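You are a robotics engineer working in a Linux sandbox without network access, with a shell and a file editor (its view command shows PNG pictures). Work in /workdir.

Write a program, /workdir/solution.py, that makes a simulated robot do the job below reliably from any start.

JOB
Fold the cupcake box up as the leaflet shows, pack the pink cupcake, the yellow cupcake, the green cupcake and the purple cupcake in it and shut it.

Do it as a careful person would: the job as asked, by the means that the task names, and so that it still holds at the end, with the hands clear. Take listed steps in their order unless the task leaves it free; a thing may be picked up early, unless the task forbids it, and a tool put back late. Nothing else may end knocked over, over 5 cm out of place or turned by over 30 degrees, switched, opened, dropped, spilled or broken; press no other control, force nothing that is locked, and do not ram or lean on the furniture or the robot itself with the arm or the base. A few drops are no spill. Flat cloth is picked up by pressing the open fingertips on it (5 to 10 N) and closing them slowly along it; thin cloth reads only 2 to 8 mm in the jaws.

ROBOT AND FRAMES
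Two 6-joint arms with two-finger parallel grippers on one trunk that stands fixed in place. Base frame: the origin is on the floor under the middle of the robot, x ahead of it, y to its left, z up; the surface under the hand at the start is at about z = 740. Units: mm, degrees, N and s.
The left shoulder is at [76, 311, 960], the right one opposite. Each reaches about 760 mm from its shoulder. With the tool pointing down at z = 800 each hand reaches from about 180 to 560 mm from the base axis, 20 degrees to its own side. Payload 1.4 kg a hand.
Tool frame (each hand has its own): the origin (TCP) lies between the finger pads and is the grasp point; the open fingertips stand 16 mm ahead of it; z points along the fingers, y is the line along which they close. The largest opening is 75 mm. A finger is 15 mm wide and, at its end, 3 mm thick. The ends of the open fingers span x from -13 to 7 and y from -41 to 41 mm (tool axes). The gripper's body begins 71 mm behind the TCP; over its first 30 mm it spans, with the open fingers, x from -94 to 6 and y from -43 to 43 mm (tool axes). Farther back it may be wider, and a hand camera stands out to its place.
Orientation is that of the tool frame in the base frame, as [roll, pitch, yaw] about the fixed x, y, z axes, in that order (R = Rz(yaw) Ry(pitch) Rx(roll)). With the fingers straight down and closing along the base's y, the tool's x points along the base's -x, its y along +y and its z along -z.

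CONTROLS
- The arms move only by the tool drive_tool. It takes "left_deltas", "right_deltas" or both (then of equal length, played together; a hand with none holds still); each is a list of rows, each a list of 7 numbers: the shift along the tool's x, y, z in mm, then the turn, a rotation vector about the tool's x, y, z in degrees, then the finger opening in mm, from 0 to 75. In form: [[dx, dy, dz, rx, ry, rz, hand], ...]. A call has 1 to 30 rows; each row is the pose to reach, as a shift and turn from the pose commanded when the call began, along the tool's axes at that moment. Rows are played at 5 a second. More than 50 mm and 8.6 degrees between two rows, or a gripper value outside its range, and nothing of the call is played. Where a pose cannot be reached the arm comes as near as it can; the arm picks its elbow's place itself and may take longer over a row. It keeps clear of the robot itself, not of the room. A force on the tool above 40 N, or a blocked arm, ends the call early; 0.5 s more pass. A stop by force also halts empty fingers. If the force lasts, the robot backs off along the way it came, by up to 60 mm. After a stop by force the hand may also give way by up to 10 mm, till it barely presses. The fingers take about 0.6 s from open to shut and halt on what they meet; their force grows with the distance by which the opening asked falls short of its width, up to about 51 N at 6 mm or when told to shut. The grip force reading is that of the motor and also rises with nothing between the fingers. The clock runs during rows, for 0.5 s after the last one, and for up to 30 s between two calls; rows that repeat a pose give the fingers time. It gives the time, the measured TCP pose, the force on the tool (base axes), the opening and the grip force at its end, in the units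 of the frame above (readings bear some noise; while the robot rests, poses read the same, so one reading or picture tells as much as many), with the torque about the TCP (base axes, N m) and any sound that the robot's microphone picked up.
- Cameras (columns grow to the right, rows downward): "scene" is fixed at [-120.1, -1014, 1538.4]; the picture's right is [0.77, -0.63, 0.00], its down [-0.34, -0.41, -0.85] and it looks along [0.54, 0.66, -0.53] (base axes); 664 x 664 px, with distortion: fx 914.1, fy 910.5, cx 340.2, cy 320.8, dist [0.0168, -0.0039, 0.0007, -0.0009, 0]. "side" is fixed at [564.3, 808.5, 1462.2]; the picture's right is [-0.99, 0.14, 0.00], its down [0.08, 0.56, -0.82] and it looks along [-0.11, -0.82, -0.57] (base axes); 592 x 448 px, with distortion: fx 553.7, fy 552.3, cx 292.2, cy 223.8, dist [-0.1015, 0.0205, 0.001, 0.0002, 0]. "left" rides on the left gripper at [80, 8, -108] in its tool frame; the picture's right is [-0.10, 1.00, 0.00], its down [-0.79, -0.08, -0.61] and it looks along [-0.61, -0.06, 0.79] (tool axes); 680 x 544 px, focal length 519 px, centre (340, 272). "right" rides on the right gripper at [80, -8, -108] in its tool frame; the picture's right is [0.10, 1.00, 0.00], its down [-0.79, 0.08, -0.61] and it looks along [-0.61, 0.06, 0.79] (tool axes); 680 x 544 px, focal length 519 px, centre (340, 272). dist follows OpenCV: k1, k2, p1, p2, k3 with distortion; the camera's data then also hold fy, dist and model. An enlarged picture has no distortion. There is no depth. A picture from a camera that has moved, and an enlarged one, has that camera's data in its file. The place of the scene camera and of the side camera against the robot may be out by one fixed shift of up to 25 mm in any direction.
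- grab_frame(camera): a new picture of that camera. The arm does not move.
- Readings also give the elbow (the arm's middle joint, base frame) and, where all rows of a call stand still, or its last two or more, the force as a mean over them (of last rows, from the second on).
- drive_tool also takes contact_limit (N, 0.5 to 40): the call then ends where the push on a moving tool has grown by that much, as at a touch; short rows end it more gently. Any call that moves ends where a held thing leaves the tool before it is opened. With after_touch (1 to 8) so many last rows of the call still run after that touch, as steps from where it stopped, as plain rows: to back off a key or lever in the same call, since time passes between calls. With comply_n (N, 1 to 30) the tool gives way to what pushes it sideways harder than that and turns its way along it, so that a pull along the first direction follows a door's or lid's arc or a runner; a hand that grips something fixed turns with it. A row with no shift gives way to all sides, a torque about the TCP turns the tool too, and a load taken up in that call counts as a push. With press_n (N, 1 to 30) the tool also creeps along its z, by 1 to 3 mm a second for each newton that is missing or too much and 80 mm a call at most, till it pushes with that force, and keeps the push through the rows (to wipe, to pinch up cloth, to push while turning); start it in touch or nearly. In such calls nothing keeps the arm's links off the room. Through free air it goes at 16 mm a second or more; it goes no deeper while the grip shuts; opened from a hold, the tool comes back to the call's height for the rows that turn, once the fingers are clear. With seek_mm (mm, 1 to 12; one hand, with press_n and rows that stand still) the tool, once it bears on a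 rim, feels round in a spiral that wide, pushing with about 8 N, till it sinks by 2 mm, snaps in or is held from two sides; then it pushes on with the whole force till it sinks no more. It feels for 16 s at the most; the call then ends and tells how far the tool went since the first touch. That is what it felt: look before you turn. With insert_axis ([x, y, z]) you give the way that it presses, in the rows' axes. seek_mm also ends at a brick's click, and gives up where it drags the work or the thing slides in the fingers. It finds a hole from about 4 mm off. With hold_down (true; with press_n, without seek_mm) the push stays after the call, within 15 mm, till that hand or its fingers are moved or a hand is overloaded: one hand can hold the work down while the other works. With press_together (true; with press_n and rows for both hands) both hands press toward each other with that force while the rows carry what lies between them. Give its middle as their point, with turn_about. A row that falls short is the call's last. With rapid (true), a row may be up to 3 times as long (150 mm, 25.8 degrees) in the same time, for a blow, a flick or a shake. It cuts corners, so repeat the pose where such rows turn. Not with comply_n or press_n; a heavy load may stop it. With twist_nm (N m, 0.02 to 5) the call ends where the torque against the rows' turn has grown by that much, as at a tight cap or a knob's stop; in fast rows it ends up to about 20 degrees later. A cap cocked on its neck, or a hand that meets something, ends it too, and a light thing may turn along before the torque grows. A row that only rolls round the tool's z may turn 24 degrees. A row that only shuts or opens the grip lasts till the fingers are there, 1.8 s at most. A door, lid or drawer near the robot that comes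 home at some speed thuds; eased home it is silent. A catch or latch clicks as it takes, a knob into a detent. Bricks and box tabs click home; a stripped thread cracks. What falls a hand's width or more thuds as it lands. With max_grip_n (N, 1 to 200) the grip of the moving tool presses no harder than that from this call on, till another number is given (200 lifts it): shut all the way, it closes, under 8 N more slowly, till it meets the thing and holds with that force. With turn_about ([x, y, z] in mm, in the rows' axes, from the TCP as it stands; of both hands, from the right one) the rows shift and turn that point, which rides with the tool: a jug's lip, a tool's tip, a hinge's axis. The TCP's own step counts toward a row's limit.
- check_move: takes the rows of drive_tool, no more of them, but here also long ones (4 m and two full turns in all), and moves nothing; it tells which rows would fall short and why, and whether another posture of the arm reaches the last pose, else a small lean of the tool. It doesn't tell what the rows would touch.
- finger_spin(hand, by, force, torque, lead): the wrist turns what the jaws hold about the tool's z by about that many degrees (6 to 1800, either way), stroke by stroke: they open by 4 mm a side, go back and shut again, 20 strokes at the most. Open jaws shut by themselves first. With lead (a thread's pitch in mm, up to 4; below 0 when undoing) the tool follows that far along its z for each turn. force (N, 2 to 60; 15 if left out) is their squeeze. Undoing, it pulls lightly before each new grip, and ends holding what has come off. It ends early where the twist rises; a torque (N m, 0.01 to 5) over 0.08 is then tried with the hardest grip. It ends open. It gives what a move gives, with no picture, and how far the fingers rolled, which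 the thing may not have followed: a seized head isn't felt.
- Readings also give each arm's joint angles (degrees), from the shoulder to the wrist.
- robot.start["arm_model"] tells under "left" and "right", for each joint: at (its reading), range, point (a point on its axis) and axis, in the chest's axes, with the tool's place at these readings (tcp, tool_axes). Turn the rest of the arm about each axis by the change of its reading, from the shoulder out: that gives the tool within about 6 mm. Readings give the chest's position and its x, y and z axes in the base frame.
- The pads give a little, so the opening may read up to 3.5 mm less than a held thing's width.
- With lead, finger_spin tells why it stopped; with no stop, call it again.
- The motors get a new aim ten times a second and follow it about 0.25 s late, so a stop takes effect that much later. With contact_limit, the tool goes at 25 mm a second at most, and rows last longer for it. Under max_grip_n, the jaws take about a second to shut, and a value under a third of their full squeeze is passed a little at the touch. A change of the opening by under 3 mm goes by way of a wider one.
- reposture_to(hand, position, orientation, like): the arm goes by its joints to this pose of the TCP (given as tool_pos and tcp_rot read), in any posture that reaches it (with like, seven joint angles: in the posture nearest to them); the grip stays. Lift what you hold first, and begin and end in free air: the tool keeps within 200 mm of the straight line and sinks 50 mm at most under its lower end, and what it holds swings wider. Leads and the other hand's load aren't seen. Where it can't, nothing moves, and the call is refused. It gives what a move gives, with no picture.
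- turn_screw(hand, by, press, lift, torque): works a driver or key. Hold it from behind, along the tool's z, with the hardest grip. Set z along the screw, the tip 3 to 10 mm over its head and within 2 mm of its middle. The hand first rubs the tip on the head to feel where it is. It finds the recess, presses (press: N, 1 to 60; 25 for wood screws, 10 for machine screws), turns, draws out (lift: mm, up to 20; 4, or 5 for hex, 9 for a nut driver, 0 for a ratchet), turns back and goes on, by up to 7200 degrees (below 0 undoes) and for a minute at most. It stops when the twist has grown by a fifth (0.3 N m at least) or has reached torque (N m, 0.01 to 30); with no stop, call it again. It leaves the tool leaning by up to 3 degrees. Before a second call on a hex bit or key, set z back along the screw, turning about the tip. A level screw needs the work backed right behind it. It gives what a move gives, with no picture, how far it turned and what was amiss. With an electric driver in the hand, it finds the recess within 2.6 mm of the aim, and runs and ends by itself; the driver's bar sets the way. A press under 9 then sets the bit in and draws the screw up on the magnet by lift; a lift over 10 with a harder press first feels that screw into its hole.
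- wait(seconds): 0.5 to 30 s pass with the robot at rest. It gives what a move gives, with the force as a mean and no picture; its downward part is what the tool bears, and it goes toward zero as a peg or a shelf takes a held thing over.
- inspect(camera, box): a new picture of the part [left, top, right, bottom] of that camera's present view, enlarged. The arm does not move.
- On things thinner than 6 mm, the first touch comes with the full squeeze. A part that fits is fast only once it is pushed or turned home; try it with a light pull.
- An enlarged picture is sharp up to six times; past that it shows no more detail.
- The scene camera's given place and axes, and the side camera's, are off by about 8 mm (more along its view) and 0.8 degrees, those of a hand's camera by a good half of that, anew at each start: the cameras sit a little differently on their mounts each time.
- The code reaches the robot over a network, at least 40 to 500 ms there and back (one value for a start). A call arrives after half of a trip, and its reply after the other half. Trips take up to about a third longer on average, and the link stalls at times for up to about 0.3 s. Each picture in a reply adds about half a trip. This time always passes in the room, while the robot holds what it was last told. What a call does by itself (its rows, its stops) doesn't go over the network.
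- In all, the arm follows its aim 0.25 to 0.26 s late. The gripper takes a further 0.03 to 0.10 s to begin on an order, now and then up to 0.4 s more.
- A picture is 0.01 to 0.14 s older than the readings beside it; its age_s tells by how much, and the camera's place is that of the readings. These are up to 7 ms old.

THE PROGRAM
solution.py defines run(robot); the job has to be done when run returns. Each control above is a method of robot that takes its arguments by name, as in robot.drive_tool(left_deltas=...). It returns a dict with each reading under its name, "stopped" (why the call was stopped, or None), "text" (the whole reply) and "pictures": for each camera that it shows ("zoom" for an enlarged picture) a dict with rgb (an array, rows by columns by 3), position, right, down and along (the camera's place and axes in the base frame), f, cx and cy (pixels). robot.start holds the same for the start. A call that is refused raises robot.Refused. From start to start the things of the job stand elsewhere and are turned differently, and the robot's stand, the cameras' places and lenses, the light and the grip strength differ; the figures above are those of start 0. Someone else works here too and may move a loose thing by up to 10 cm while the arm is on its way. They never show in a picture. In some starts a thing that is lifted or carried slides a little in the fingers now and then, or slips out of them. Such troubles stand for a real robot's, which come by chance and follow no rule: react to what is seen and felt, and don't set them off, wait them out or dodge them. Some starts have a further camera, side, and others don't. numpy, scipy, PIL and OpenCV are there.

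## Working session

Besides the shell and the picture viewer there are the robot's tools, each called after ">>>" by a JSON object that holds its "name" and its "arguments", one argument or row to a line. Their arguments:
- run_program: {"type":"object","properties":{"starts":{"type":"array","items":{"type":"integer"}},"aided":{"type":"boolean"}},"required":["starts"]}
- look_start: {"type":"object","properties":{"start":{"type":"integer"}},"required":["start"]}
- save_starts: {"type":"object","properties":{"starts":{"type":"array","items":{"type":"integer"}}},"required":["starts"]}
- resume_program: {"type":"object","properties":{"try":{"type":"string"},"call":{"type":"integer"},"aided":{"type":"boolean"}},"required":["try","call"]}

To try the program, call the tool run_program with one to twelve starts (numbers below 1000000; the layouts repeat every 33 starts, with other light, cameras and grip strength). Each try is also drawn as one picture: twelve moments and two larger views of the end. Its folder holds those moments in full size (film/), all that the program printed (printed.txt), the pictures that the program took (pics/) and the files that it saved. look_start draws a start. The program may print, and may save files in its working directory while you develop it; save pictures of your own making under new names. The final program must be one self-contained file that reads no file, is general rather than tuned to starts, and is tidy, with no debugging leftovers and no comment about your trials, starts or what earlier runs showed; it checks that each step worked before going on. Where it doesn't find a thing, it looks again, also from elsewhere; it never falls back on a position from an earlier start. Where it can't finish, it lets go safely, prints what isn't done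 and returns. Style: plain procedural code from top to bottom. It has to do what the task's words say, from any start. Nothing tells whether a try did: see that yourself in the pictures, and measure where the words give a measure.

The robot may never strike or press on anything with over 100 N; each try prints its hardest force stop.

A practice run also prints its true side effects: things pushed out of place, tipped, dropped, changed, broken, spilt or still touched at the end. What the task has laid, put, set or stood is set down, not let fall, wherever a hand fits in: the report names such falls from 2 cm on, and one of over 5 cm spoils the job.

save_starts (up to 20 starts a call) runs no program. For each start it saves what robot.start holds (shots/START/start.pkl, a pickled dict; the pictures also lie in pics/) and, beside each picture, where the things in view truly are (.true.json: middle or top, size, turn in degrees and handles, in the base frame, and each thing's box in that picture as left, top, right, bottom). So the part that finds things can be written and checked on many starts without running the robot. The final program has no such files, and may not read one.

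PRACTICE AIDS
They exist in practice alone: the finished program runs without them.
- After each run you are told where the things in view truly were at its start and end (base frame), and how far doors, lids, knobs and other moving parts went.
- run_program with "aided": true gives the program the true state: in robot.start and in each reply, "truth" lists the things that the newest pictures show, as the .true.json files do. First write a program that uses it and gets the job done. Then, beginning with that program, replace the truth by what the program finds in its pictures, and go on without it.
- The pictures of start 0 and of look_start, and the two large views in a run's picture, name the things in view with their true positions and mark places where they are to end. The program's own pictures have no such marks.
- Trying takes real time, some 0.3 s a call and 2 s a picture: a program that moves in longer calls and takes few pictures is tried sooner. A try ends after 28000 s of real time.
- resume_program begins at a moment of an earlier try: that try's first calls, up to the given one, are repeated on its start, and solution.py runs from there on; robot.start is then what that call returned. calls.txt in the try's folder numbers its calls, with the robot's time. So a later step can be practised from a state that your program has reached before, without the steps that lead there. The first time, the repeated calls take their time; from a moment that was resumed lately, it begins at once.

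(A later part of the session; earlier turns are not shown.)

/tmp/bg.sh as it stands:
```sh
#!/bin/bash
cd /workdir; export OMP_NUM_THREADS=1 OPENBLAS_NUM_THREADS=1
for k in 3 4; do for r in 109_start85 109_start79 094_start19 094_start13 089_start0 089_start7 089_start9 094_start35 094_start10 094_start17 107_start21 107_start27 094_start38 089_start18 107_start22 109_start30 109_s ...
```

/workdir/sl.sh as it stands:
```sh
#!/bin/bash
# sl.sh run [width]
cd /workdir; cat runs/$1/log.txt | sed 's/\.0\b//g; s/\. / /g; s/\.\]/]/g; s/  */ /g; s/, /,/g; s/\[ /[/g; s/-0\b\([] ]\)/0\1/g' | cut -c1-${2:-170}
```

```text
truly, at the start (base frame, mm): cupcake box middle [401.0, -193.0, 741.0], turned 148.0 degrees; pink cupcake middle [380.0, 91.0, 761.0], turned -113.0 degrees; cupcake box inside top [400.0, -195.0, 743.0], turned 148.0 degrees; yellow cupcake middle [308.0, 167.0, 761.0], turned 30.0 degrees; green cupcake middle [492.0, 58.0, 761.0], turned -20.0 degrees; purple cupcake middle [455.0, 141.0, 761.0], turned -132.0 degrees; cupcake box right side middle [313.0, -138.0, 741.0], turned to -0.0 degrees (shut 90.0, open 0.0); cupcake box right front ear middle [371.0, -47.0, 741.0], turned to -0.0 degrees (shut 90.0, open 0.0); cupcake box right back ear middle [256.0, -229.0, 741.0], turned to 0.0 degrees (shut 90.0, open 0.0); cupcake box front wall middle [458.0, -102.0, 741.0], turned to -0.0 degrees (shut 90.0, open 0.0); cupcake box back wall middle [343.0, -285.0, 741.0], turned to -0.0 degrees (shut 90.0, open 0.0); cupcake box wall top middle [474.0, -76.0, 741.0], turned to -0.0 degrees (shut 90.0, open 0.0); cupcake box inner wall middle [490.0, -51.0, 741.0], turned to -0.0 degrees (shut 90.0, open 0.0); cupcake box left side middle [488.0, -248.0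, 741.0], turned to -0.0 degrees (shut 90.0, open 0.0); cupcake box right lid wing middle [208.0, -326.0, 741.0], turned to 0.0 degrees (shut 90.0, open 0.0); cupcake box left front ear middle [545.0, -157.0, 741.0], turned to -0.0 degrees (shut 90.0, open 0.0)
truly, at the end (base frame, mm): cupcake box middle [395.0, -25.0, 741.0], turned 166.0 degrees; cupcake box inside top [395.0, -26.0, 743.0], turned 166.0 degrees; green cupcake middle [434.0, -6.0, 764.0], turned 111.0 degrees; purple cupcake middle [374.0, 11.0, 764.0], turned -18.0 degrees; cupcake box back wall middle [376.0, -105.0, 768.0], turned to 87.8 degrees (shut 90.0, open 0.0); cupcake box right back ear middle [331.0, -90.0, 767.0], turned to 89.5 degrees (shut 90.0, open 0.0); cupcake box wall top middle [414.0, 51.0, 794.0], turned to 93.4 degrees (shut 90.0, open 0.0); cupcake box lid middle [394.0, -32.0, 791.0], turned to 94.5 degrees (shut 90.0, open 0.0); cupcake box front wall middle [415.0, 55.0, 768.0], turned to 89.5 degrees (shut 90.0, open 0.0); cupcake box inner wall middle [413.0, 48.0, 768.0], turned to 85.9 degrees (shut 90.0, open 0.0); cupcake box lid flap middle [412.0, 43.0, 766.0], turned to 85.0 degrees (shut 90.0, open 0.0); cupcake box right side middle [322.0, -7.0, 768.0], turned to 91.3 degrees (shut 90.0, open 0.0); cupcake box right lid wing middle [326.0, -12.0, 771.0], turned to 94.4 degrees (shut 90.0, open 0.0); cupcake box left lid wing middle [462.0, -46.0, 771.0], turned to 95.8 degrees (shut 90.0, open 0.0); cupcake box left side middle [469.0, -43.0, 768.0], turned to 91.3 degrees (shut 90.0, open 0.0)
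truly, parts that move: cupcake box right side turns from 90 (shut) to 0 (open) degrees: -0 at the start, -0.1 to 149.8 on the way, 91.3 at the end; cupcake box right front ear turns from 90 (shut) to 0 (open) degrees: -0 at the start, -33.5 to 152.8 on the way, 89.6 at the end; cupcake box right back ear turns from 90 (shut) to 0 (open) degrees: 0 at the start, -33.9 to 151 on the way, 89.5 at the end; cupcake box front wall turns from 90 (shut) to 0 (open) degrees: -0 at the start, -2.1 to 90.5 on the way, 89.5 at the end; cupcake box back wall turns from 90 (shut) to 0 (open) degrees: -0 at the start, -0.1 to 90.5 on the way, 87.8 at the end; cupcake box wall top turns from 90 (shut) to 0 (open) degrees: -0 at the start, -0.2 to 97.7 on the way, 93.4 at the end; cupcake box inner wall turns from 90 (shut) to 0 (open) degrees: -0 at the start, -0.1 to 102.2 on the way, 85.9 at the end; cupcake box left side turns from 90 (shut) to 0 (open) degrees: -0 at the start, -0 to 148.9 on the way, 91.3 at the end

start 106: the program ran to its end; ended at 2811 s after 997 calls; force stops 0; side effects: none; picture: runs/112_start106/film.png
truly, at the start (base frame, mm): cupcake box middle [436.0, -179.0, 741.0], turned -175.0 degrees; pink cupcake middle [341.0, 163.0, 761.0], turned 137.0 degrees; cupcake box inside top [436.0, -180.0, 743.0], turned -175.0 degrees; yellow cupcake middle [513.0, 73.0, 761.0], turned 49.0 degrees; green cupcake middle [424.0, 92.0, 761.0], turned 57.0 degrees; purple cupcake middle [460.0, 274.0, 761.0], turned -17.0 degrees; cupcake box right front ear middle [323.0, -81.0, 741.0], turned to -0.0 degrees (shut 90.0, open 0.0); cupcake box right side middle [333.0, -188.0, 741.0], turned to -0.0 degrees (shut 90.0, open 0.0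); cupcake box inner wall middle [420.0, -12.0, 741.0], turned to -0.0 degrees (shut 90.0, open 0.0); cupcake box front wall middle [426.0, -71.0, 741.0], turned to -0.0 degrees (shut 90.0, open 0.0); cupcake box wall top middle [423.0, -41.0, 741.0], turned to -0.0 degrees (shut 90.0, open 0.0); cupcake box right back ear middle [343.0, -295.0, 741.0], turned to 0.0 degrees (shut 90.0, open 0.0); cupcake box back wall middle [446.0, -287.0, 741.0], turned to -0.0 degrees (shut 90.0, open 0.0); cupcake box left front ear middle [528.0, -62.0, 741.0], turned to -0.0 degrees (shut 90.0, open 0.0); cupcake box left side middle [539.0, -169.0, 741.0], turned to -0.0 degrees (shut 90.0, open 0.0); cupcake box right lid wing middle [364.0, -401.0, 741.0], turned to 0.0 degrees (shut 90.0, open 0.0)
truly, at the end (base frame, mm): cupcake box middle [416.0, -40.0, 741.0], turned 164.0 degrees; pink cupcake middle [440.0, -86.0, 764.0], turned 84.0 degrees; yellow cupcake middle [378.0, -68.0, 764.0], turned -113.0 degrees; green cupcake middle [451.0, -22.0, 764.0], turned -48.0 degrees; purple cupcake middle [396.0, -6.0, 764.0], turned 0.0 degrees; cupcake box back wall middle [394.0, -120.0, 768.0], turned to 87.8 degrees (shut 90.0, open 0.0); cupcake box left back ear middle [439.0, -128.0, 767.0], turned to 89.5 degrees (shut 90.0, open 0.0); cupcake box lid middle [414.0, -47.0, 791.0], turned to 94.7 degrees (shut 90.0, open 0.0); cupcake box right lid wing middle [348.0, -26.0, 771.0], turned to 97.1 degrees (shut 90.0, open 0.0); cupcake box wall top middle [437.0, 35.0, 795.0], turned to 88.3 degrees (shut 90.0, open 0.0); cupcake box right side middle [343.0, -20.0, 768.0], turned to 91.4 degrees (shut 90.0, open 0.0)
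truly, parts that move: cupcake box right front ear turns from 90 (shut) to 0 (open) degrees: -0 at the start, -29.7 to 152.8 on the way, 89.6 at the end; cupcake box right side turns from 90 (shut) to 0 (open) degrees: -0 at the start, -0.1 to 148.9 on the way, 91.4 at the end; cupcake box inner wall turns from 90 (shut) to 0 (open) degrees: -0 at the start, -0.1 to 104.6 on the way, 90.9 at the end; cupcake box front wall turns from 90 (shut) to 0 (open) degrees: -0 at the start, -3.2 to 89.8 on the way, 89.5 at the end; cupcake box wall top turns from 90 (shut) to 0 (open) degrees: -0 at the start, -0.2 to 97.1 on the way, 88.3 at the end; cupcake box right back ear turns from 90 (shut) to 0 (open) degrees: 0 at the start, -30.2 to 152.4 on the way, 89.5 at the end; cupcake box back wall turns from 90 (shut) to 0 (open) degrees: -0 at the start, -0 to 90.5 on the way, 87.8 at the end; cupcake box left front ear turns from 90 (shut) to 0 (open) degrees: -0 at the start, -36.7 to 153 on the way, 89.6 at the end
Trying again: an arm was held up: stopped in row 23 (right hand): the arm was blocked (hand on something outside); the commanded pose is now the measured one
```

```bash
cd /workdir && cat bg.txt | tail -40; ps aux | grep -E "sim.py|bg.sh" | head; ./sl.sh 112_start118 170 | tail -70
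```

```text
094_start13 4 ok rows 6410 carries 21 cpu 101 
     leeway 1 @fold_task ('left side', 104.0)
089_start0 4 ok rows 6052 carries 20 cpu 108
089_start7 4 ok rows 6385 carries 24 cpu 100
089_start9 4 ok rows 6265 carries 24 cpu 84
094_start35 4 ok rows 6140 carries 21 cpu 70
094_start10 4 ok rows 5722 carries 18 cpu 68
094_start17 4 ok rows 6171 carries 18 cpu 83
107_start21 4 ok rows 6227 carries 25 cpu 79 
     leeway 1 @fold_task ('right side', 104.0) 
     leeway 1 @squeeze_task ('left side', 155.0)
107_start27 4 ok rows 6473 carries 26 cpu 64 
     leeway 1 @lever_task ('right side', 55.0) 
     leeway 1 @squeeze_task ('left side', 155.0)
094_start38 4 ok rows 6821 carries 28 cpu 64 
     leeway 1 @squeeze_task ('right side', 155.0)
089_start18 4 ok rows 5778 carries 19 cpu 53
107_start22 4 ok rows 6234 carries 25 cpu 55
109_start30 4 ok rows 6251 carries 20 cpu 80 
     leeway 1 @squeeze_task ('left side', 155.0)
109_start80 4 Traceback (most recent call last):
  File "<string>", line 454, in anchor
AttributeError: 'NoneType' object has no attribute 'reposture_to'

During handling of the above exception, another exception occurred:

Traceback (most recent call last):
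  File "/workdir/dev/sim.py", line 47, in <module>
    for what,f in STAGES[1:int(os.environ.get('LAST',9))]: f(None)
                                                           ~^^^^^^
  File "<string>", line 2037, in make_room
  File "<string>", line 1887, in persist
  File "/workdir/dev/sim.py", line 37, in look
    for h in SIDE: park(robot,h)
                   ~~~~^^^^^^^^^
  File "<string>", line 470, in park
  File "<string>", line 456, in anchor
AttributeError: 'NoneType' object has no attribute 'Refused'
 rows 86 carries 0 cpu 2
109_start61 4 ok rows 5911 carries 22 cpu 59
agent    21505  0.0  0.0   4328  2600 ?        S    16:18   0:00 grep -E sim.py|bg.sh
work t922 r [-24 1 19] e [3 1 8] F [2 -2 -18] w26 
left t938 r [-67 0 83] e [1 0 -6] F [-1 2 0] w75 
look n28 c374 t942 box(479,-55,-252) ls=87 lfe=-9 lbe=-9 
== squeeze_task ('left side',172) t942
 place [480 -55 -253] -> [[440,-40,135]] 
 way left [1] margin 16
near t955 l [76 -35 37] e [0 0 2] F [-1 0 0] w40 
take t957 l [75 -35 37] e [1 0 2] F [-1 0 0] w2 
work t960 l [106 32 36] e [-3 -5 1] F [-2 0 -1] w2 
left t962 l [102 53 78] e [3 0 -3] F [0 0 1] w40 
look n29 c386 t969 box(449,-41,-224) 
 carried 1 [449 -41 -224] for [440 -40 -225]
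 way right [1] margin 3
near t982 r [-53 2 5] e [-1 2 0] F [0 1 -19] w75 
work t989 r [-25 1 17] e [2 1 8] F [1 -2 -20] w29 
left t1005 r [-66 0 85] e [1 0 -2] F [0 0 -1] w75 
look n30 c398 t1009 ls=96 lfe=-41 lbe=-43 
MARK 2 call 398 t1009 {'drive_tool': (260,731),'grab_frame': (76,88),'inspect': (52,64),'wait': (10,48)} cpu 118 rss 341
== ear_task ('right front ear',155) t1009
 place [448 -40 -224] -> [] 
 way left [1,0] margin 9
hold t1024 r [0 190 4] e [0 0 1] F [0 -1 -12] w0 
near t1035 l [91 -114 37] e [-3 1 3] F [0 -1 -1] w30 
take t1037 l [94 -113 37] e [-1 2 2] F [-1 0 -1] w2 
work t1051 l [53 -46 31] e [-4 -7 -3] F [-1 -1 2] w2 r [0 189 4] e [0 -1 1] F [0 -1 -12] w0 
left t1067 l [48 -78 76] e [0 0 -2] F [3 1 0] w30 
look n31 c419 t1081 rfe=89 
== ear_task ('right back ear',155) t1081
 place [450 -42 -225] -> [[400,-160,195]] 
 way right [1] margin 16
near t1092 r [76 -35 37] e [0 0 2] F [1 2 0] w40 
take t1093 r [74 -36 37] e [-1 -1 2] F [0 0 -2] w2 
work t1097 r [16 160 35] e [-3 -6 0] F [-1 0 0] w2 
left t1099 r [2 174 79] e [-1 -1 -2] F [0 0 1] w40 
look n32 c431 t1106 box(405,-156,-165) 
 carried 1 [405 -157 -166] for [400 -160 -165]
 way right [4,74] margin 15
hold t1121 l [-2 -173 3] e [-2 -3 -2] F [-1 1 -10] w0 
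near t1131 r [93 116 35] e [-2 2 1] F [0 0 0] w30 
take t1133 r [93 115 34] e [-2 1 -1] F [-1 -1 0] w2 
work t1146 r [40 48 39] e [-17 9 6] F [3 -1 -3] w2 l [-2 -172 3] e [-2 -2 -2] F [0 1 -11] w0 
left t1163 r [25 80 75] e [1 2 -4] F [0 0 0] w30 
look n33 c452 t1176 box(415,-154,-162) rbe=90 
== ear_task ('left front ear',155) t1176
TROUBLE there is no room to work on the box
state t1176 l [37 -451 326] e [-1 -1 -2] F [0 -1 0] w75 r [205 169 296] e [1 1 -1] F [0 0 1] w75 
look n34 c456 t1176 
== ear_task ('left front ear',155) t1176
TROUBLE there is no room to work on the box
state t1176 l [37 -451 326] e [-1 -1 -2] F [0 -1 0] w75 r [205 169 296] e [1 1 -1] F [0 0 1] w75 
look n35 c460 t1176 
== ear_task ('left front ear',155) t1176
TROUBLE there is no room to work on the box
state t1176 l [37 -450 326] e [-1 -1 -2] F [0 -1 0] w75 r [205 170 296] e [1 1 -1] F [0 0 1] w75 
look n36 c464 t1176 
== ear_task ('left front ear',155) t1176
TROUBLE there is no room to work on the box
state t1176 l [37 -451 326] e [-1 -1 -2] F [0 -1 0] w75 r [205 170 296] e [1 1 -1] F [0 0 1] w75 
look n37 c468 t1176 
== ear_task ('left front ear',155) t1176
TROUBLE there is no room to work on the box
state t1176 l [37 -450 326] e [-1 -1 -2] F [0 -1 0] w75 r [205 170 296] e [1 1 -1] F [0 0 1] w75 
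look n38 c472 t1176 rfe=87 
== ear_task ('left front ear',155) t1176
TROUBLE there is no room to work on the box
state t1176 l [37 -451 326] e [-1 -1 -2] F [0 -1 0] w75 r [205 169 296] e [1 1 -1] F [0 0 1] w75 
look n39 c476 t1176 
FAILED turn the ears in it did not work in 6 tries
end t1176 l [37 -451 326] e [-1 -1 -2] F [0 -1 0] w75 r [205 169 296] e [1 1 -1] F [0 0 1] w75 
MARK end call 476 t1176 {'drive_tool': (300,819),'grab_frame': (94,102),'inspect': (70,89),'wait': (12,64)} cpu 161 rss 341
```

```bash
cd /workdir && cat src/f_job.py | sed -n 1,330p
```

```text
# ---------------------------------------------------------------- the first look round

def calibration_poses(hand, place, count=6):
    """Poses, far apart in the joints, from which a hand's camera sees much of the blank's outline."""
    B = place_pose(place)
    outline = apply(B, np.vstack([points for name, (points, _) in EDGES.items() if name not in ("base", "back", "lid")]))[::5]
    poses = np.vstack([viewpoints(hand, apply(B, [0, y, 0]), d) for y in (-120, 0, 120, 240) for d in (300, 380, 480)])
    tips, balls = tip_of(poses), arm_balls(hand, joints_at(hand, poses))
    poses = poses[(tips[:, 2] > TABLE_Z + 110) & (tips[:, 1] * SIDE[hand] > -160) & (tips[:, 0] > 225) & (room_around(balls).min(-1) > 30.0)]
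    C = poses @ ARM[hand]["mount"]
    local = np.einsum("nji,nkj->nki", C[:, :3, :3], outline[None] - C[:, None, :3, 3])
    u, v = (np.abs(local[..., 0]) / np.maximum(local[..., 2], 1.0), local[..., 1] / np.maximum(local[..., 2], 1.0))
    shown = (u < 0.61) & (v > -0.49) & (v < 0.24) & ~((v > -0.19) & (u > 0.22) & (u < 0.52 + v))
    merit = np.minimum(shown.mean(1), 0.6) - (tip_of(poses)[:, 2] - TABLE_Z) / 1000.0
    poses = poses[np.argsort(-merit)[:(merit > merit.max() - 0.2).sum()]]
    q, chosen = joint_angles(hand, poses), [0]
    while len(chosen) < count:
        chosen.append(int(np.linalg.norm((q[:, None] - q[chosen]) * [1, 1, 1, 1, 1, 0.5], axis=-1).min(1).argmax()))
    return poses[sorted(chosen, key=lambda i: q[i, 5])]


def sight_blank(view, place):
    """The camera's pose in the blank's frame, or None if the blank does not fit this view."""
    found = find_blank([view], place, 110.0, place[2] + np.arange(-10, 11, 2))[0]
    fitted = dict(view)
    return inverse(place_pose(found)) @ fitted["C"] if fit_camera(fitted, found) else None


def spot_blank(robot):
    """Finds the flat blank, from other places if the first views do not show it. Returns the views."""
    views = []
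    for target in (BOX["place"][:2], (450, -300), (450, 200), (600, 0)):
        for hand in SIDE:
            park(robot, hand, np.array([*target, TABLE_Z], float))
        views += [grab(robot, camera) for camera in CAMERAS]
        BOX["place"], fit = find_blank(views)
        log("blank", BOX["place"], "%.2f" % fit)
        if fit > 0.45:
            return views
    raise Trouble("the flat box is not to be seen")


def survey(robot):
    """Finds the blank, the table and the cupcakes, and uses the blank to learn how the arms and cameras truly stand."""
    BOX["place"], BOX["angles"] = WORK * [1, 1, 0], dict.fromkeys(CREASES, 0.0)
    first = [view_of(picture, camera) for camera, picture in CAMERAS.items() if camera not in ARM]
    for _ in range(3):
        views = spot_blank(robot)
        map_table(first + views, BOX["place"])
        sightings, tips = {}, {}
        for hand in SIDE:
            own = []
            for T in calibration_poses(hand, BOX["place"]):
                try:
                    travel(robot, hand, step(T, OPEN))
                except Trouble as trouble:
                    print("While looking round,", trouble)
                own.append(grab(robot, hand))
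            park(robot, hand)
            ARM[hand]["fingers"], tips[hand] = find_fingers(own)
            views += own
            for view in views:
                if view["camera"] == hand and tips[hand] is not None:
                    view["seen"] &= ~ARM[hand]["fingers"]
            sightings[hand] = [(view, C) for view in own for C in [sight_blank(view, BOX["place"])] if C is not None]
        log("sightings", [len(own) for own in sightings.values()])
        fixed = [view for view in views if view["camera"] not in ARM]
        again = [grab(robot, view["camera"]) for view in first]
        if way_length(find_blank(fixed)[0], find_blank(again)[0]) < 25.0 and min(map(len, sightings.values())) >= 3:
            break
    else:
        raise Trouble("the cameras could not be matched to the flat box")
    BOX["place"] = calibrate(sightings, tips, BOX["place"])
    for camera in {view["camera"] for view in first}:
        view = enlarge(robot, camera, surroundings(60.0))
        C = view and sight_blank(view, BOX["place"])
        log(camera, C is not None)
        if C is not None:
            FIXED[camera] = place_pose(BOX["place"]) @ C @ inverse(view["given"])
    views += first + again
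    for view in views:
        view["C"] = true_camera(view["camera"], view["given"])
    map_table(views, BOX["place"])
    for colour in FROSTING:
        spot = find_cake(views, colour)
        if spot is None:
            spot_cake(robot, colour)
        else:
            CAKES[colour] = spot
    map_table(views, BOX["place"])


# ---------------------------------------------------------------- the job

TILT = 55.0
UNDER_TRAY = [(x, y, 0) for x in (-70, 70) for y in (-90, 75)]
UPRIGHT = 87.0  # a side wall that leans out more holds its ears too high for the front wall to roll over them


def let_go(robot):
    """Opens each hand that is at work and draws it back along its fingers."""
    for hand in SIDE:
        if ARM[hand]["watches"] is None:
            T, opening = tool_pose(hand), min(OPEN, jaw_gap(hand) + 20.0)
            try:
                drive(robot, hand, [step(T, opening)], rest=3, max_grip_n=200)
                drive(robot, hand, [step(raised(hand, T @ shift(-UP * 60.0), 0.0), opening)], 0.3)
            except Trouble as trouble:
                print("While letting go,", trouble)


def give_up(robot):
    let_go(robot)
    for hand in SIDE:
        try:
            make_way(robot, hand)
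        except Trouble as trouble:
            print("While clearing the hands,", trouble)


def persist(robot, tries, done, act, *arguments):
    """Acts, and looks at the result, till it is as it should be."""
    BOX["shunned"] = []
    for _ in range(tries):
        if done():
            return
        try:
            act(robot, *arguments)
        except Trouble as trouble:
            print("Trying again:", trouble); log("TROUBLE", trouble); say("state", "left", "right")
            BOX["shunned"].append(BOX["goal"])
            doubt_all()
            let_go(robot)
        look(robot)
    if not done():
        raise Trouble("it did not work in %d tries" % tries)


def way_for(make, arguments, then, resting, states, suits):
    """The way to a place that suits a task and, if it can be, those that follow it.

    If there is no good one, leeway is given: the box may go close to things, and is held down less hard."""
    needs, options = [off_the_robot(box_state(), *states)], []
    for BOX["leeway"], price in enumerate((0.0, 3.0, 9.0)):
        task = make(*arguments)
        best = best_place([*then, task], resting, [*needs, *suits])
        if then and best[0] < -4.0 or suits and best[1] is None:
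            merit, way = best_place([task], resting, needs)
            best = (merit - 6.0, way) if best[1] is None or merit - 6.0 > best[0] else best
        if best[1] is not None:
            options.append((best[0] - price, BOX["leeway"], best[1]))
        if options and max(options)[0] > -2.0 * price:
            break
    if not options:
        raise Trouble("there is no room to work on the box")
    _, BOX["leeway"], way = max(options); log("   options", [(round(o[0]), o[1]) for o in options]) if len(options) > 1 else None
    return way


def bring(robot, make, *arguments, resting=((-60, 0, 0), (60, 0, 0)), then=(), states=(), suits=()):
    """Moves the box to where a task is easy. Returns the task."""
    log("==", make.__name__, arguments, "t%.0f" % D.get("t", 0))
    for goes in range(4):
        way = way_for(make, arguments, then, np.array(resting), states, suits)
        log("   place", BOX["place"].round(), "->", np.round(way).tolist(), "leeway %.0f" % BOX["leeway"] if BOX["leeway"] else "")
        BOX["goal"] = way[-1] if way else BOX["place"]
        for goal in way:
            carry(robot, goal, 5.0)
        task = make(*arguments)
        if not way or best_way([stacked(motions) for motions in task], place_pose(BOX["place"]), SIDE)[0] > 0.0:
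            return task
        BOX["shunned"] += [BOX["goal"]] * (goes > 0)
    raise Trouble("the box does not go where it should")


def across(name, *distances):
    return [PANELS[name]["crease"] + PANELS[name]["out"] * distance for distance in distances]


def at_angle(angle, make, name, *arguments):
    """The task as it will be when this panel stands at the angle."""
    now, BOX["angles"][name] = BOX["angles"][name], angle
    task = make(name, *arguments)
    BOX["angles"][name] = now
    return task


def raise_flap(robot, name):
    """The next step in standing a flap up: its crease is broken, then it is folded up, then it is folded over."""
    angle, top = BOX["angles"][name], 95.0 if name == "flap" else 104.0
    missed, BOX["forked"] = BOX["forked"] == name and angle < 16.0, None
    if angle < 9.0 or missed:
        by_wall = bool(walls_to_hold())
        task = bring(robot, tilt_task if by_wall else lever_task, name, TILT, resting=across(name, 0, 30),
                     then=[at_angle(18.0, fold_task, name, top)], states=tipped(name, TILT))
        perform(robot, task, 2.0, 0.5 if by_wall else 0.25, early=by_wall)
        expect(name, 18.0)
    elif angle < 45.0:
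        task, BOX["forked"] = bring(robot, fold_task, name, top, resting=across(name, -10, 10)), name
        perform(robot, task, 0.0 if name == "flap" else 5.0, feel=angle < 25.0)
        expect(name, 44.0 if name == "flap" else 58.0)
    else:
        over = 155.0 if name in SIDES and name not in BOX["squeezed"] else 172.0
        perform(robot, bring(robot, squeeze_task, name, over, resting=across(name, -45, 0)), 10.0, 0.3)
        BOX["squeezed"].append(name)
        expect(name, rest_after(over) + 4.0)


def turn_ear(robot, name):
    perform(robot, bring(robot, ear_task, name, 155.0), 10.0)
    expect(name, 92.0)


def roll_front(robot):
    """The next step in closing the front: its crease is broken, it is rolled over the ears, and its tabs are pressed home."""
    angles = BOX["angles"]
    if angles["front"] < 5.0:
        perform(robot, bring(robot, tilt_task, "front", 28.5, resting=across("front", 0, 30), states=tipped("front", 28.5)), 2.0, early=True)
        expect("front", 13.0)
    elif angles["front"] < 75.0:
        BOX["clicks"] = 0
        perform(robot, bring(robot, roll_task), 0.0, 0.3, feel=angles["front"] < 15.0)
        for name, angle in (("front", 90.0), ("rim", 75.0), ("inner", 105.0)):
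            expect(name, angle)
    elif BOX.pop("unseated", False):
        perform(robot, bring(robot, seat_task))
    else:
        perform(robot, bring(robot, rim_task, -76.0, 25.0), 1.0)
        BOX["latched"], BOX["unseated"] = BOX["clicks"] > 0, True
        for name in ("front", "rim", "inner"):
            expect(name, 90.0)
        if BOX["latched"]:
            BOX["held"] = {"front", "rim", "inner", "left front ear", "right front ear"}
            BOX["angles"].update(dict.fromkeys(BOX["held"], 90.0))


def ready_lid(robot):
    """The next step in easing the lid: the back wall's crease is broken, and then the lid's."""
    if BOX["angles"]["back"] < 8.0:
        perform(robot, bring(robot, raise_task, 50.0, states=[box_state(back=25.0), box_state(back=50.0)]), 2.0)
        expect("back", 15.0)
    else:
        perform(robot, bring(robot, bend_task, states=[box_state(back=angle) for angle in (25.0, 40.0, 55.0)]), 3.0, 0.3)
        expect("back", 41.0)
        expect("lid", 10.0)


def pack_next(robot):
    """Puts the first cupcake that is not yet packed into a free place in the tray, or a later one that is in its way."""
    slots = apply(place_pose(BOX["place"]), SLOTS)
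    gaps = np.linalg.norm((slots[:, None] - list(CAKES.values()))[..., :2], axis=-1).min(1)
    goal = slots[gaps.clip(max=44.0).argmax()]
    margins = {colour: min(-1.5, best_transfer(CAKES[colour], goal, other_cakes(colour))[0]) for colour in FROSTING if not packed(colour)}
    colour = max(margins, key=margins.get)
    if margins[colour] < -4.0:
        move_aside(robot, colour)
    transfer(robot, colour, goal)


def close_lid(robot):
    if BOX["angles"]["lid"] < 80.0:
        BOX["pressed"] = False
        shut_lid(robot, bring(robot, shut_task, resting=UNDER_TRAY))
        for name, angle in (("back", 88.0), ("lid", 92.0), ("flap", 86.0)):
            expect(name, angle)
    else:
        perform(robot, bring(robot, rim_task, -71.0, 8.0), 1.0)
        BOX["pressed"] = True


def move_aside(robot, colour):
    for _ in SIDE:
        spot = spot_aside(colour); log("aside", colour, CAKES[colour], spot)
        if spot is None:
            break
        transfer(robot, colour, spot)
    BOX["aside"].add(colour)


def make_room(robot):
    """Sets aside each cupcake that still stands where it was found."""
    for colour in sorted(CAKES, key=lambda colour: -CAKES[colour][1]):
        try:
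            persist(robot, 3, lambda: colour in BOX["aside"], move_aside, colour)
        except Trouble as trouble:
            print("The %s cupcake stays where it is:" % colour, trouble); log("TROUBLE stays", colour)


def stands(name, best, least):
    """Whether a panel is at the best angle or, if squeezing it again and again does not get it there, at the least."""
    return BOX["angles"][name] >= max(least, best - max(0, BOX["squeezed"].count(name) - 2))


def leaning_sides():
    """The side walls that are not yet upright; one that has been may sag a little."""
    BOX["upright"] |= {name for name in SIDES if stands(name, UPRIGHT, UPRIGHT - 3.0)}
    return [name for name in SIDES if name not in BOX["upright"] or BOX["angles"][name] < UPRIGHT - 4.0]


def start_merit(name):
    """How well the folding could begin with this side wall."""
    tasks = [at_angle(18.0, fold_task, name, 104.0), lever_task(name, TILT)]
    merits = [best_place(part, np.array(across(name, 0, 30)), [off_the_robot(*tipped(name, TILT))])[0] for part in (tasks[:1], tasks[1:])]
    return sum(merits)


def raise_side(robot):
    """The next step in standing the side walls up: one is raised far enough to lift the box by, then the other is done."""
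    low, high = sorted(SIDES, key=BOX["angles"].get)
    if BOX["angles"][high] < 9.0:
        name = max(SIDES, key=start_merit)
    elif BOX["angles"][low] < 45.0:
        name = high if BOX["angles"][high] < 45.0 else low
    else:
        name = min(leaning_sides(), key=lambda name: cost_of(squeeze_task(name, 155.0)))
    raise_flap(robot, name)


def fold_sides(robot):
    persist(robot, 22, lambda: not leaning_sides(), raise_side)


def fold_ears(robot):
    ears = list(EARS)
    while ears:
        ears.sort(key=lambda name: cost_of(ear_task(name, 155.0)))
        name = ears.pop(0)
        persist(robot, 6, lambda: BOX["angles"][name] >= 85.0, turn_ear, name)
```

```bash
cd /workdir && sed -n 330,420p src/f_job.py; grep -n "def ear_task" -A60 src/f_act.py; cat dev/dg.py
```

```text
        persist(robot, 6, lambda: BOX["angles"][name] >= 85.0, turn_ear, name)


def fold_front(robot):
    persist(robot, 14, lambda: BOX.get("latched"), roll_front)


def work_on_lid(robot):
    """The next step in readying the lid. The wings are folded over last, so that nothing bends them back again."""
    angles = BOX["angles"]
    flat = [name for name in WINGS if angles[name] < 45.0]
    leaning = [name for name in WINGS if not stands(name, 92.5 if angles["back"] < 8.0 else 89.5, 89.5)]
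    ears = [name for name in EARS if "back" in name and angles[name] < 82.0 and angles["back"] < 8.0]
    if flat:
        raise_flap(robot, min(flat, key=lambda name: (angles[name] < 9.0, cost_of(tilt_task(name, TILT)))))
    elif angles["flap"] < 35.0:
        raise_flap(robot, "flap")
    elif ears:
        turn_ear(robot, ears[0])
    elif leaning:
        raise_flap(robot, min(leaning, key=lambda name: cost_of(squeeze_task(name, 172.0))))
    else:
        ready_lid(robot)


def fold_lid(robot):
    make_room(robot)
    persist(robot, 24, lambda: BOX["angles"]["back"] > 28.0 and min(map(BOX["angles"].get, WINGS)) >= 89.5, work_on_lid)


def ready_tray(robot):
    bring(robot, shut_task, resting=UNDER_TRAY, suits=[suits_packing])
    BOX["loading"] = True


def pack_cakes(robot):
    persist(robot, 4, lambda: BOX["loading"], ready_tray)
    persist(robot, 10, lambda: all(map(packed, FROSTING)), pack_next)


def shut_box(robot):
    """Shuts the lid. It stays down only if its flap is tucked in behind the front wall."""
    CAKES.clear()
    persist(robot, 5, lambda: BOX.get("pressed") and BOX["angles"]["lid"] > 80.0, close_lid)


STAGES = [("find the box and the cupcakes", survey), ("make room", make_room), ("fold the sides up", fold_sides),
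          ("turn the ears in", fold_ears), ("roll the front wall", fold_front), ("fold the lid's wings and flap", fold_lid),
          ("pack the cupcakes", pack_cakes), ("shut the box", shut_box)]
306:def ear_task(name, top):
307-    """One hand pinches an ear from above and turns it inwards, the other keeps the box from turning along.
308-
309-    The first time, that end of the box is lifted a little, so that the ear does not catch on the flat wall beside it."""
310-    panel, angle = PANELS[name], BOX["angles"][name]
311-    up, lift = PANELS[panel["parent"]]["out"], turn(-panel["out"] * 81.5, panel["axis"] * 3.5 * (angle < 60.0))
312-    states = [(angle, 0.0), *((a, np.clip(2.0 - a / 45.0, 0.3, 1.0)) for a in np.linspace(angle, top, 8)), ((top + 90.0) / 2, 0.3), (90.0, 0.0)]
313-    motions = []
314-    for slant, camera in GRIPS:
315-        T = pinch_pose(panel["crease"] + panel["out"] * 42.0 + up * 4.0, -up, slant, camera)
316-        poses = [between(np.eye(4), lift, share) @ folded(name, {panel["parent"]: 94.0, name: a}) @ T for a, share in states]
317-        motions.append(pinch_motion(poses[:9], poses[9:], 30.0, force=-up * 1.5))
318-    places = [(0, 190), (0, 270)] if "front" in name or BOX["angles"]["front"] > 5.0 else [(0, -170), (-50 * up[0], -120), (0, -110)]
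319-    return [clear_of(motions, [box_state()], [name], slice(3, 4)),
320-            clear_of([motion for x, y in places for motion in press_motions([x, y, CARD], -UP * 10.0)], [box_state()])]
321-
322-
323-def raise_task(top):
324-    """Breaks the back wall's crease: one hand holds the tray down, the other lifts the lid by its flap."""
325-    angles = [*np.linspace(BOX["angles"]["back"], top, 6), top * 0.7, rest_after(top)]
326-    motions = []
327-    for grip in GRIPS:
328-        poses = [folded("flap", {**BOX["angles"], "back": angle}) @ wall_pinch("flap", 0.0, *grip) for angle in angles]
329-        motions.append(pinch_motion(poses[:6], poses[6:], 30.0))
330-    return [motions, clear_of([motion for x in (-25, 25) for motion in press_motions([x, -10.0, CARD], -UP * 14.0, 0.35)], [box_state()])]
331-
332-
333-def lid_point(back, lid, radius, off=0.0):
334-    """A point off the lid's outer face, in the frame of the back wall's crease."""
335-    return LENGTH["back"] * ray(back) + radius * ray(back + lid) + (1.5 + off) * ray(back + lid - 90.0)
336-
337-
338-def lid_step(back, lid, radius, lean, grip, force=0.0, off=0.0):
339-    push = force * ray(back + lid + 90.0) - X * 0.5 * (30.0 < lid < 70.0)
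340-    return finger_step(lid_point(back, lid, radius, off) + 3.0 * ray(-lean), lean, grip, 0.0, push, -1)
341-
342-
343-def bend_motion(back, lid, grip):
344-    """The shut fingers slip under the lid's end, stand the back wall up against the ears and break the lid's crease."""
345-    def under(angle, offset=NO_FORCE, force=0.0):
346-        point = lid_point(angle, lid, LENGTH["lid"] + 1.5) + 7.0 * ray(-50.0) - held * ray(40.0) + offset
347-        return finger_step(point, 50.0, grip, 0.0, force * ray(angle + 90.0), -1)
348-
349-    held = min(22.0, (lid_point(back, lid, LENGTH["lid"])[2] - 6.5) / sin(40.0))
350-    stand = [under(angle, force=0.8) for angle in np.linspace(back, max(back, 42.0 - lid), 3)[1:]]
351-    stand += [lid_step(*state, 130.0, 48.0, grip, force) for *state, force in ((65.0, lid, 1.0), (88.0, lid, 1.0), (90.0, 14.0, 2.3), (90.0, 26.0, 1.5))]
352-    leave = [lid_step(*state, 130.0, 50.0, grip, 0.0, off) for *state, off in ((70.0, 16.0, 0.0), (50.0, 10.0, 0.0), (40.0, 6.0, 15.0))]
353-    return [[under(back, X * 25.0 + ray(40.0) * 40.0 + UP * 30.0)], [under(back, X * 25.0), under(back, -X * 2.0)], [],
354-            stand, leave + [step(shift(X * 40.0 + UP * 40.0) @ leave[-1][0], 0.0)]]
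355-
356-
357-def bend_task():
358-    angles = BOX["angles"]
359-    holds = [motion for x in (-40, -20, 20, 40) for y in (-30, -15, 0) for motion in press_motions([x, y, CARD], -UP * 16.0, 0.35)]
360-    return [[framed(crease_frame("back"), bend_motion(angles["back"], angles["lid"], grip)) for grip in GRIPS[:8]],
361-            clear_of(holds, [box_state(back=90.0, lid=12.0)])]
362-
363-
364-def tuck_states(flap):
365-    """The lid's and its flap's angle while the flap is tucked in, and the force that the flap then takes."""
366-    states = [(61.0, flap), (63.0, (2.0 * flap + 108.0) / 3.0), (65.0, (flap + 216.0) / 3.0), (67.0, 108.0), (74.0, 106.0), (81.0, 104.0)]
exec(open('/workdir/dev/sv.py').read())
def log(*a): pass
def parts(hand,stack,B):
    T, force = B @ stack[0], stack[2] @ B[:3, :3].T
    q = joints_at(hand, T); bend=give(hand,(T,stack[1],force,stack[3]))
    lead = np.linalg.norm((chain(hand, q + bend)[0] - chain(hand, q)[0])[..., :3, 3], axis=-1).max(-1)
    q2=np.concatenate([q,q+bend-ARM[hand]['offsets']],1); balls=arm_balls(hand,q); strain=np.abs(bend).max((-1,-2))
    lim=np.minimum(q2-LOW,HIGH-q2).min(1)
    P={'j%d'%i:lim[:,i] for i in range(6)}; P['jm']=joint_margin(hand,q2).min(-1); P['table']=(balls[...,2]-TABLE_Z+UNDERSIDE-RADII).min((1,2)); P['things']=(things_gap(balls)-RADII).min((1,2)); P['room']=room_around(balls).min((1,2)); P['strain']=4*(15-strain); P['lead']=(116-lead)/2
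    return P,strain
def state(run,n):
    load_survey(run,False); d=pickle.load(open('/workdir/runs/%s/look%03d.pkl'%(run,n),'rb')); BOX.update(d['BOX']); CAKES.update(d['CAKES']); BOX['leeway']=0; BOX['shunned']=[]
if __name__=='__main__':
  for run,n,make,args,rest in (('109_start85',33,squeeze_task,('left side',172.0),across('left side',-45,0)),('109_start79',16,fold_task,('left side',104.0),across('left side',-10,10))):
    state(run,n); print(run,BOX['place'],{k:round(v) for k,v in BOX['angles'].items()},MAP['leaflet'])
    task=make(*args); st=stacked(task[0]); print('motions',len(task[0]))
    for lee in (0,24,45):
        BOX['leeway']=lee; ways=open_ways(); places=GRID[box_room(GRID,np.array(rest))>0]; out=[]
        for p in places:
            L=way_to(p,*ways)[0]
            if not np.isfinite(L): continue
            for h in SIDE:
                P,strain=parts(h,st,place_pose(p)); A=np.array(list(P.values())); m=A.min(0)-.1*strain; i=m.argmax()
                free=np.delete(A,[8,9],0).min(0)-.1*strain; k=free.argmax()
                out.append((round(m[i],1),round(free[k],1),p.tolist(),h[0],round(L),list(P)[A[:,i].argmin()],round(P['things'][k]),round(strain[i])))
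        print('lee',lee,len(out)//2); print(*[' '+str(o).replace('np.float64','') for o in sorted(out,reverse=True)[:6]],sep='\n'); print('  free'); print(*[' '+str(o).replace('np.float64','') for o in sorted(out,key=lambda o:-o[1])[:4]],sep='\n')
```

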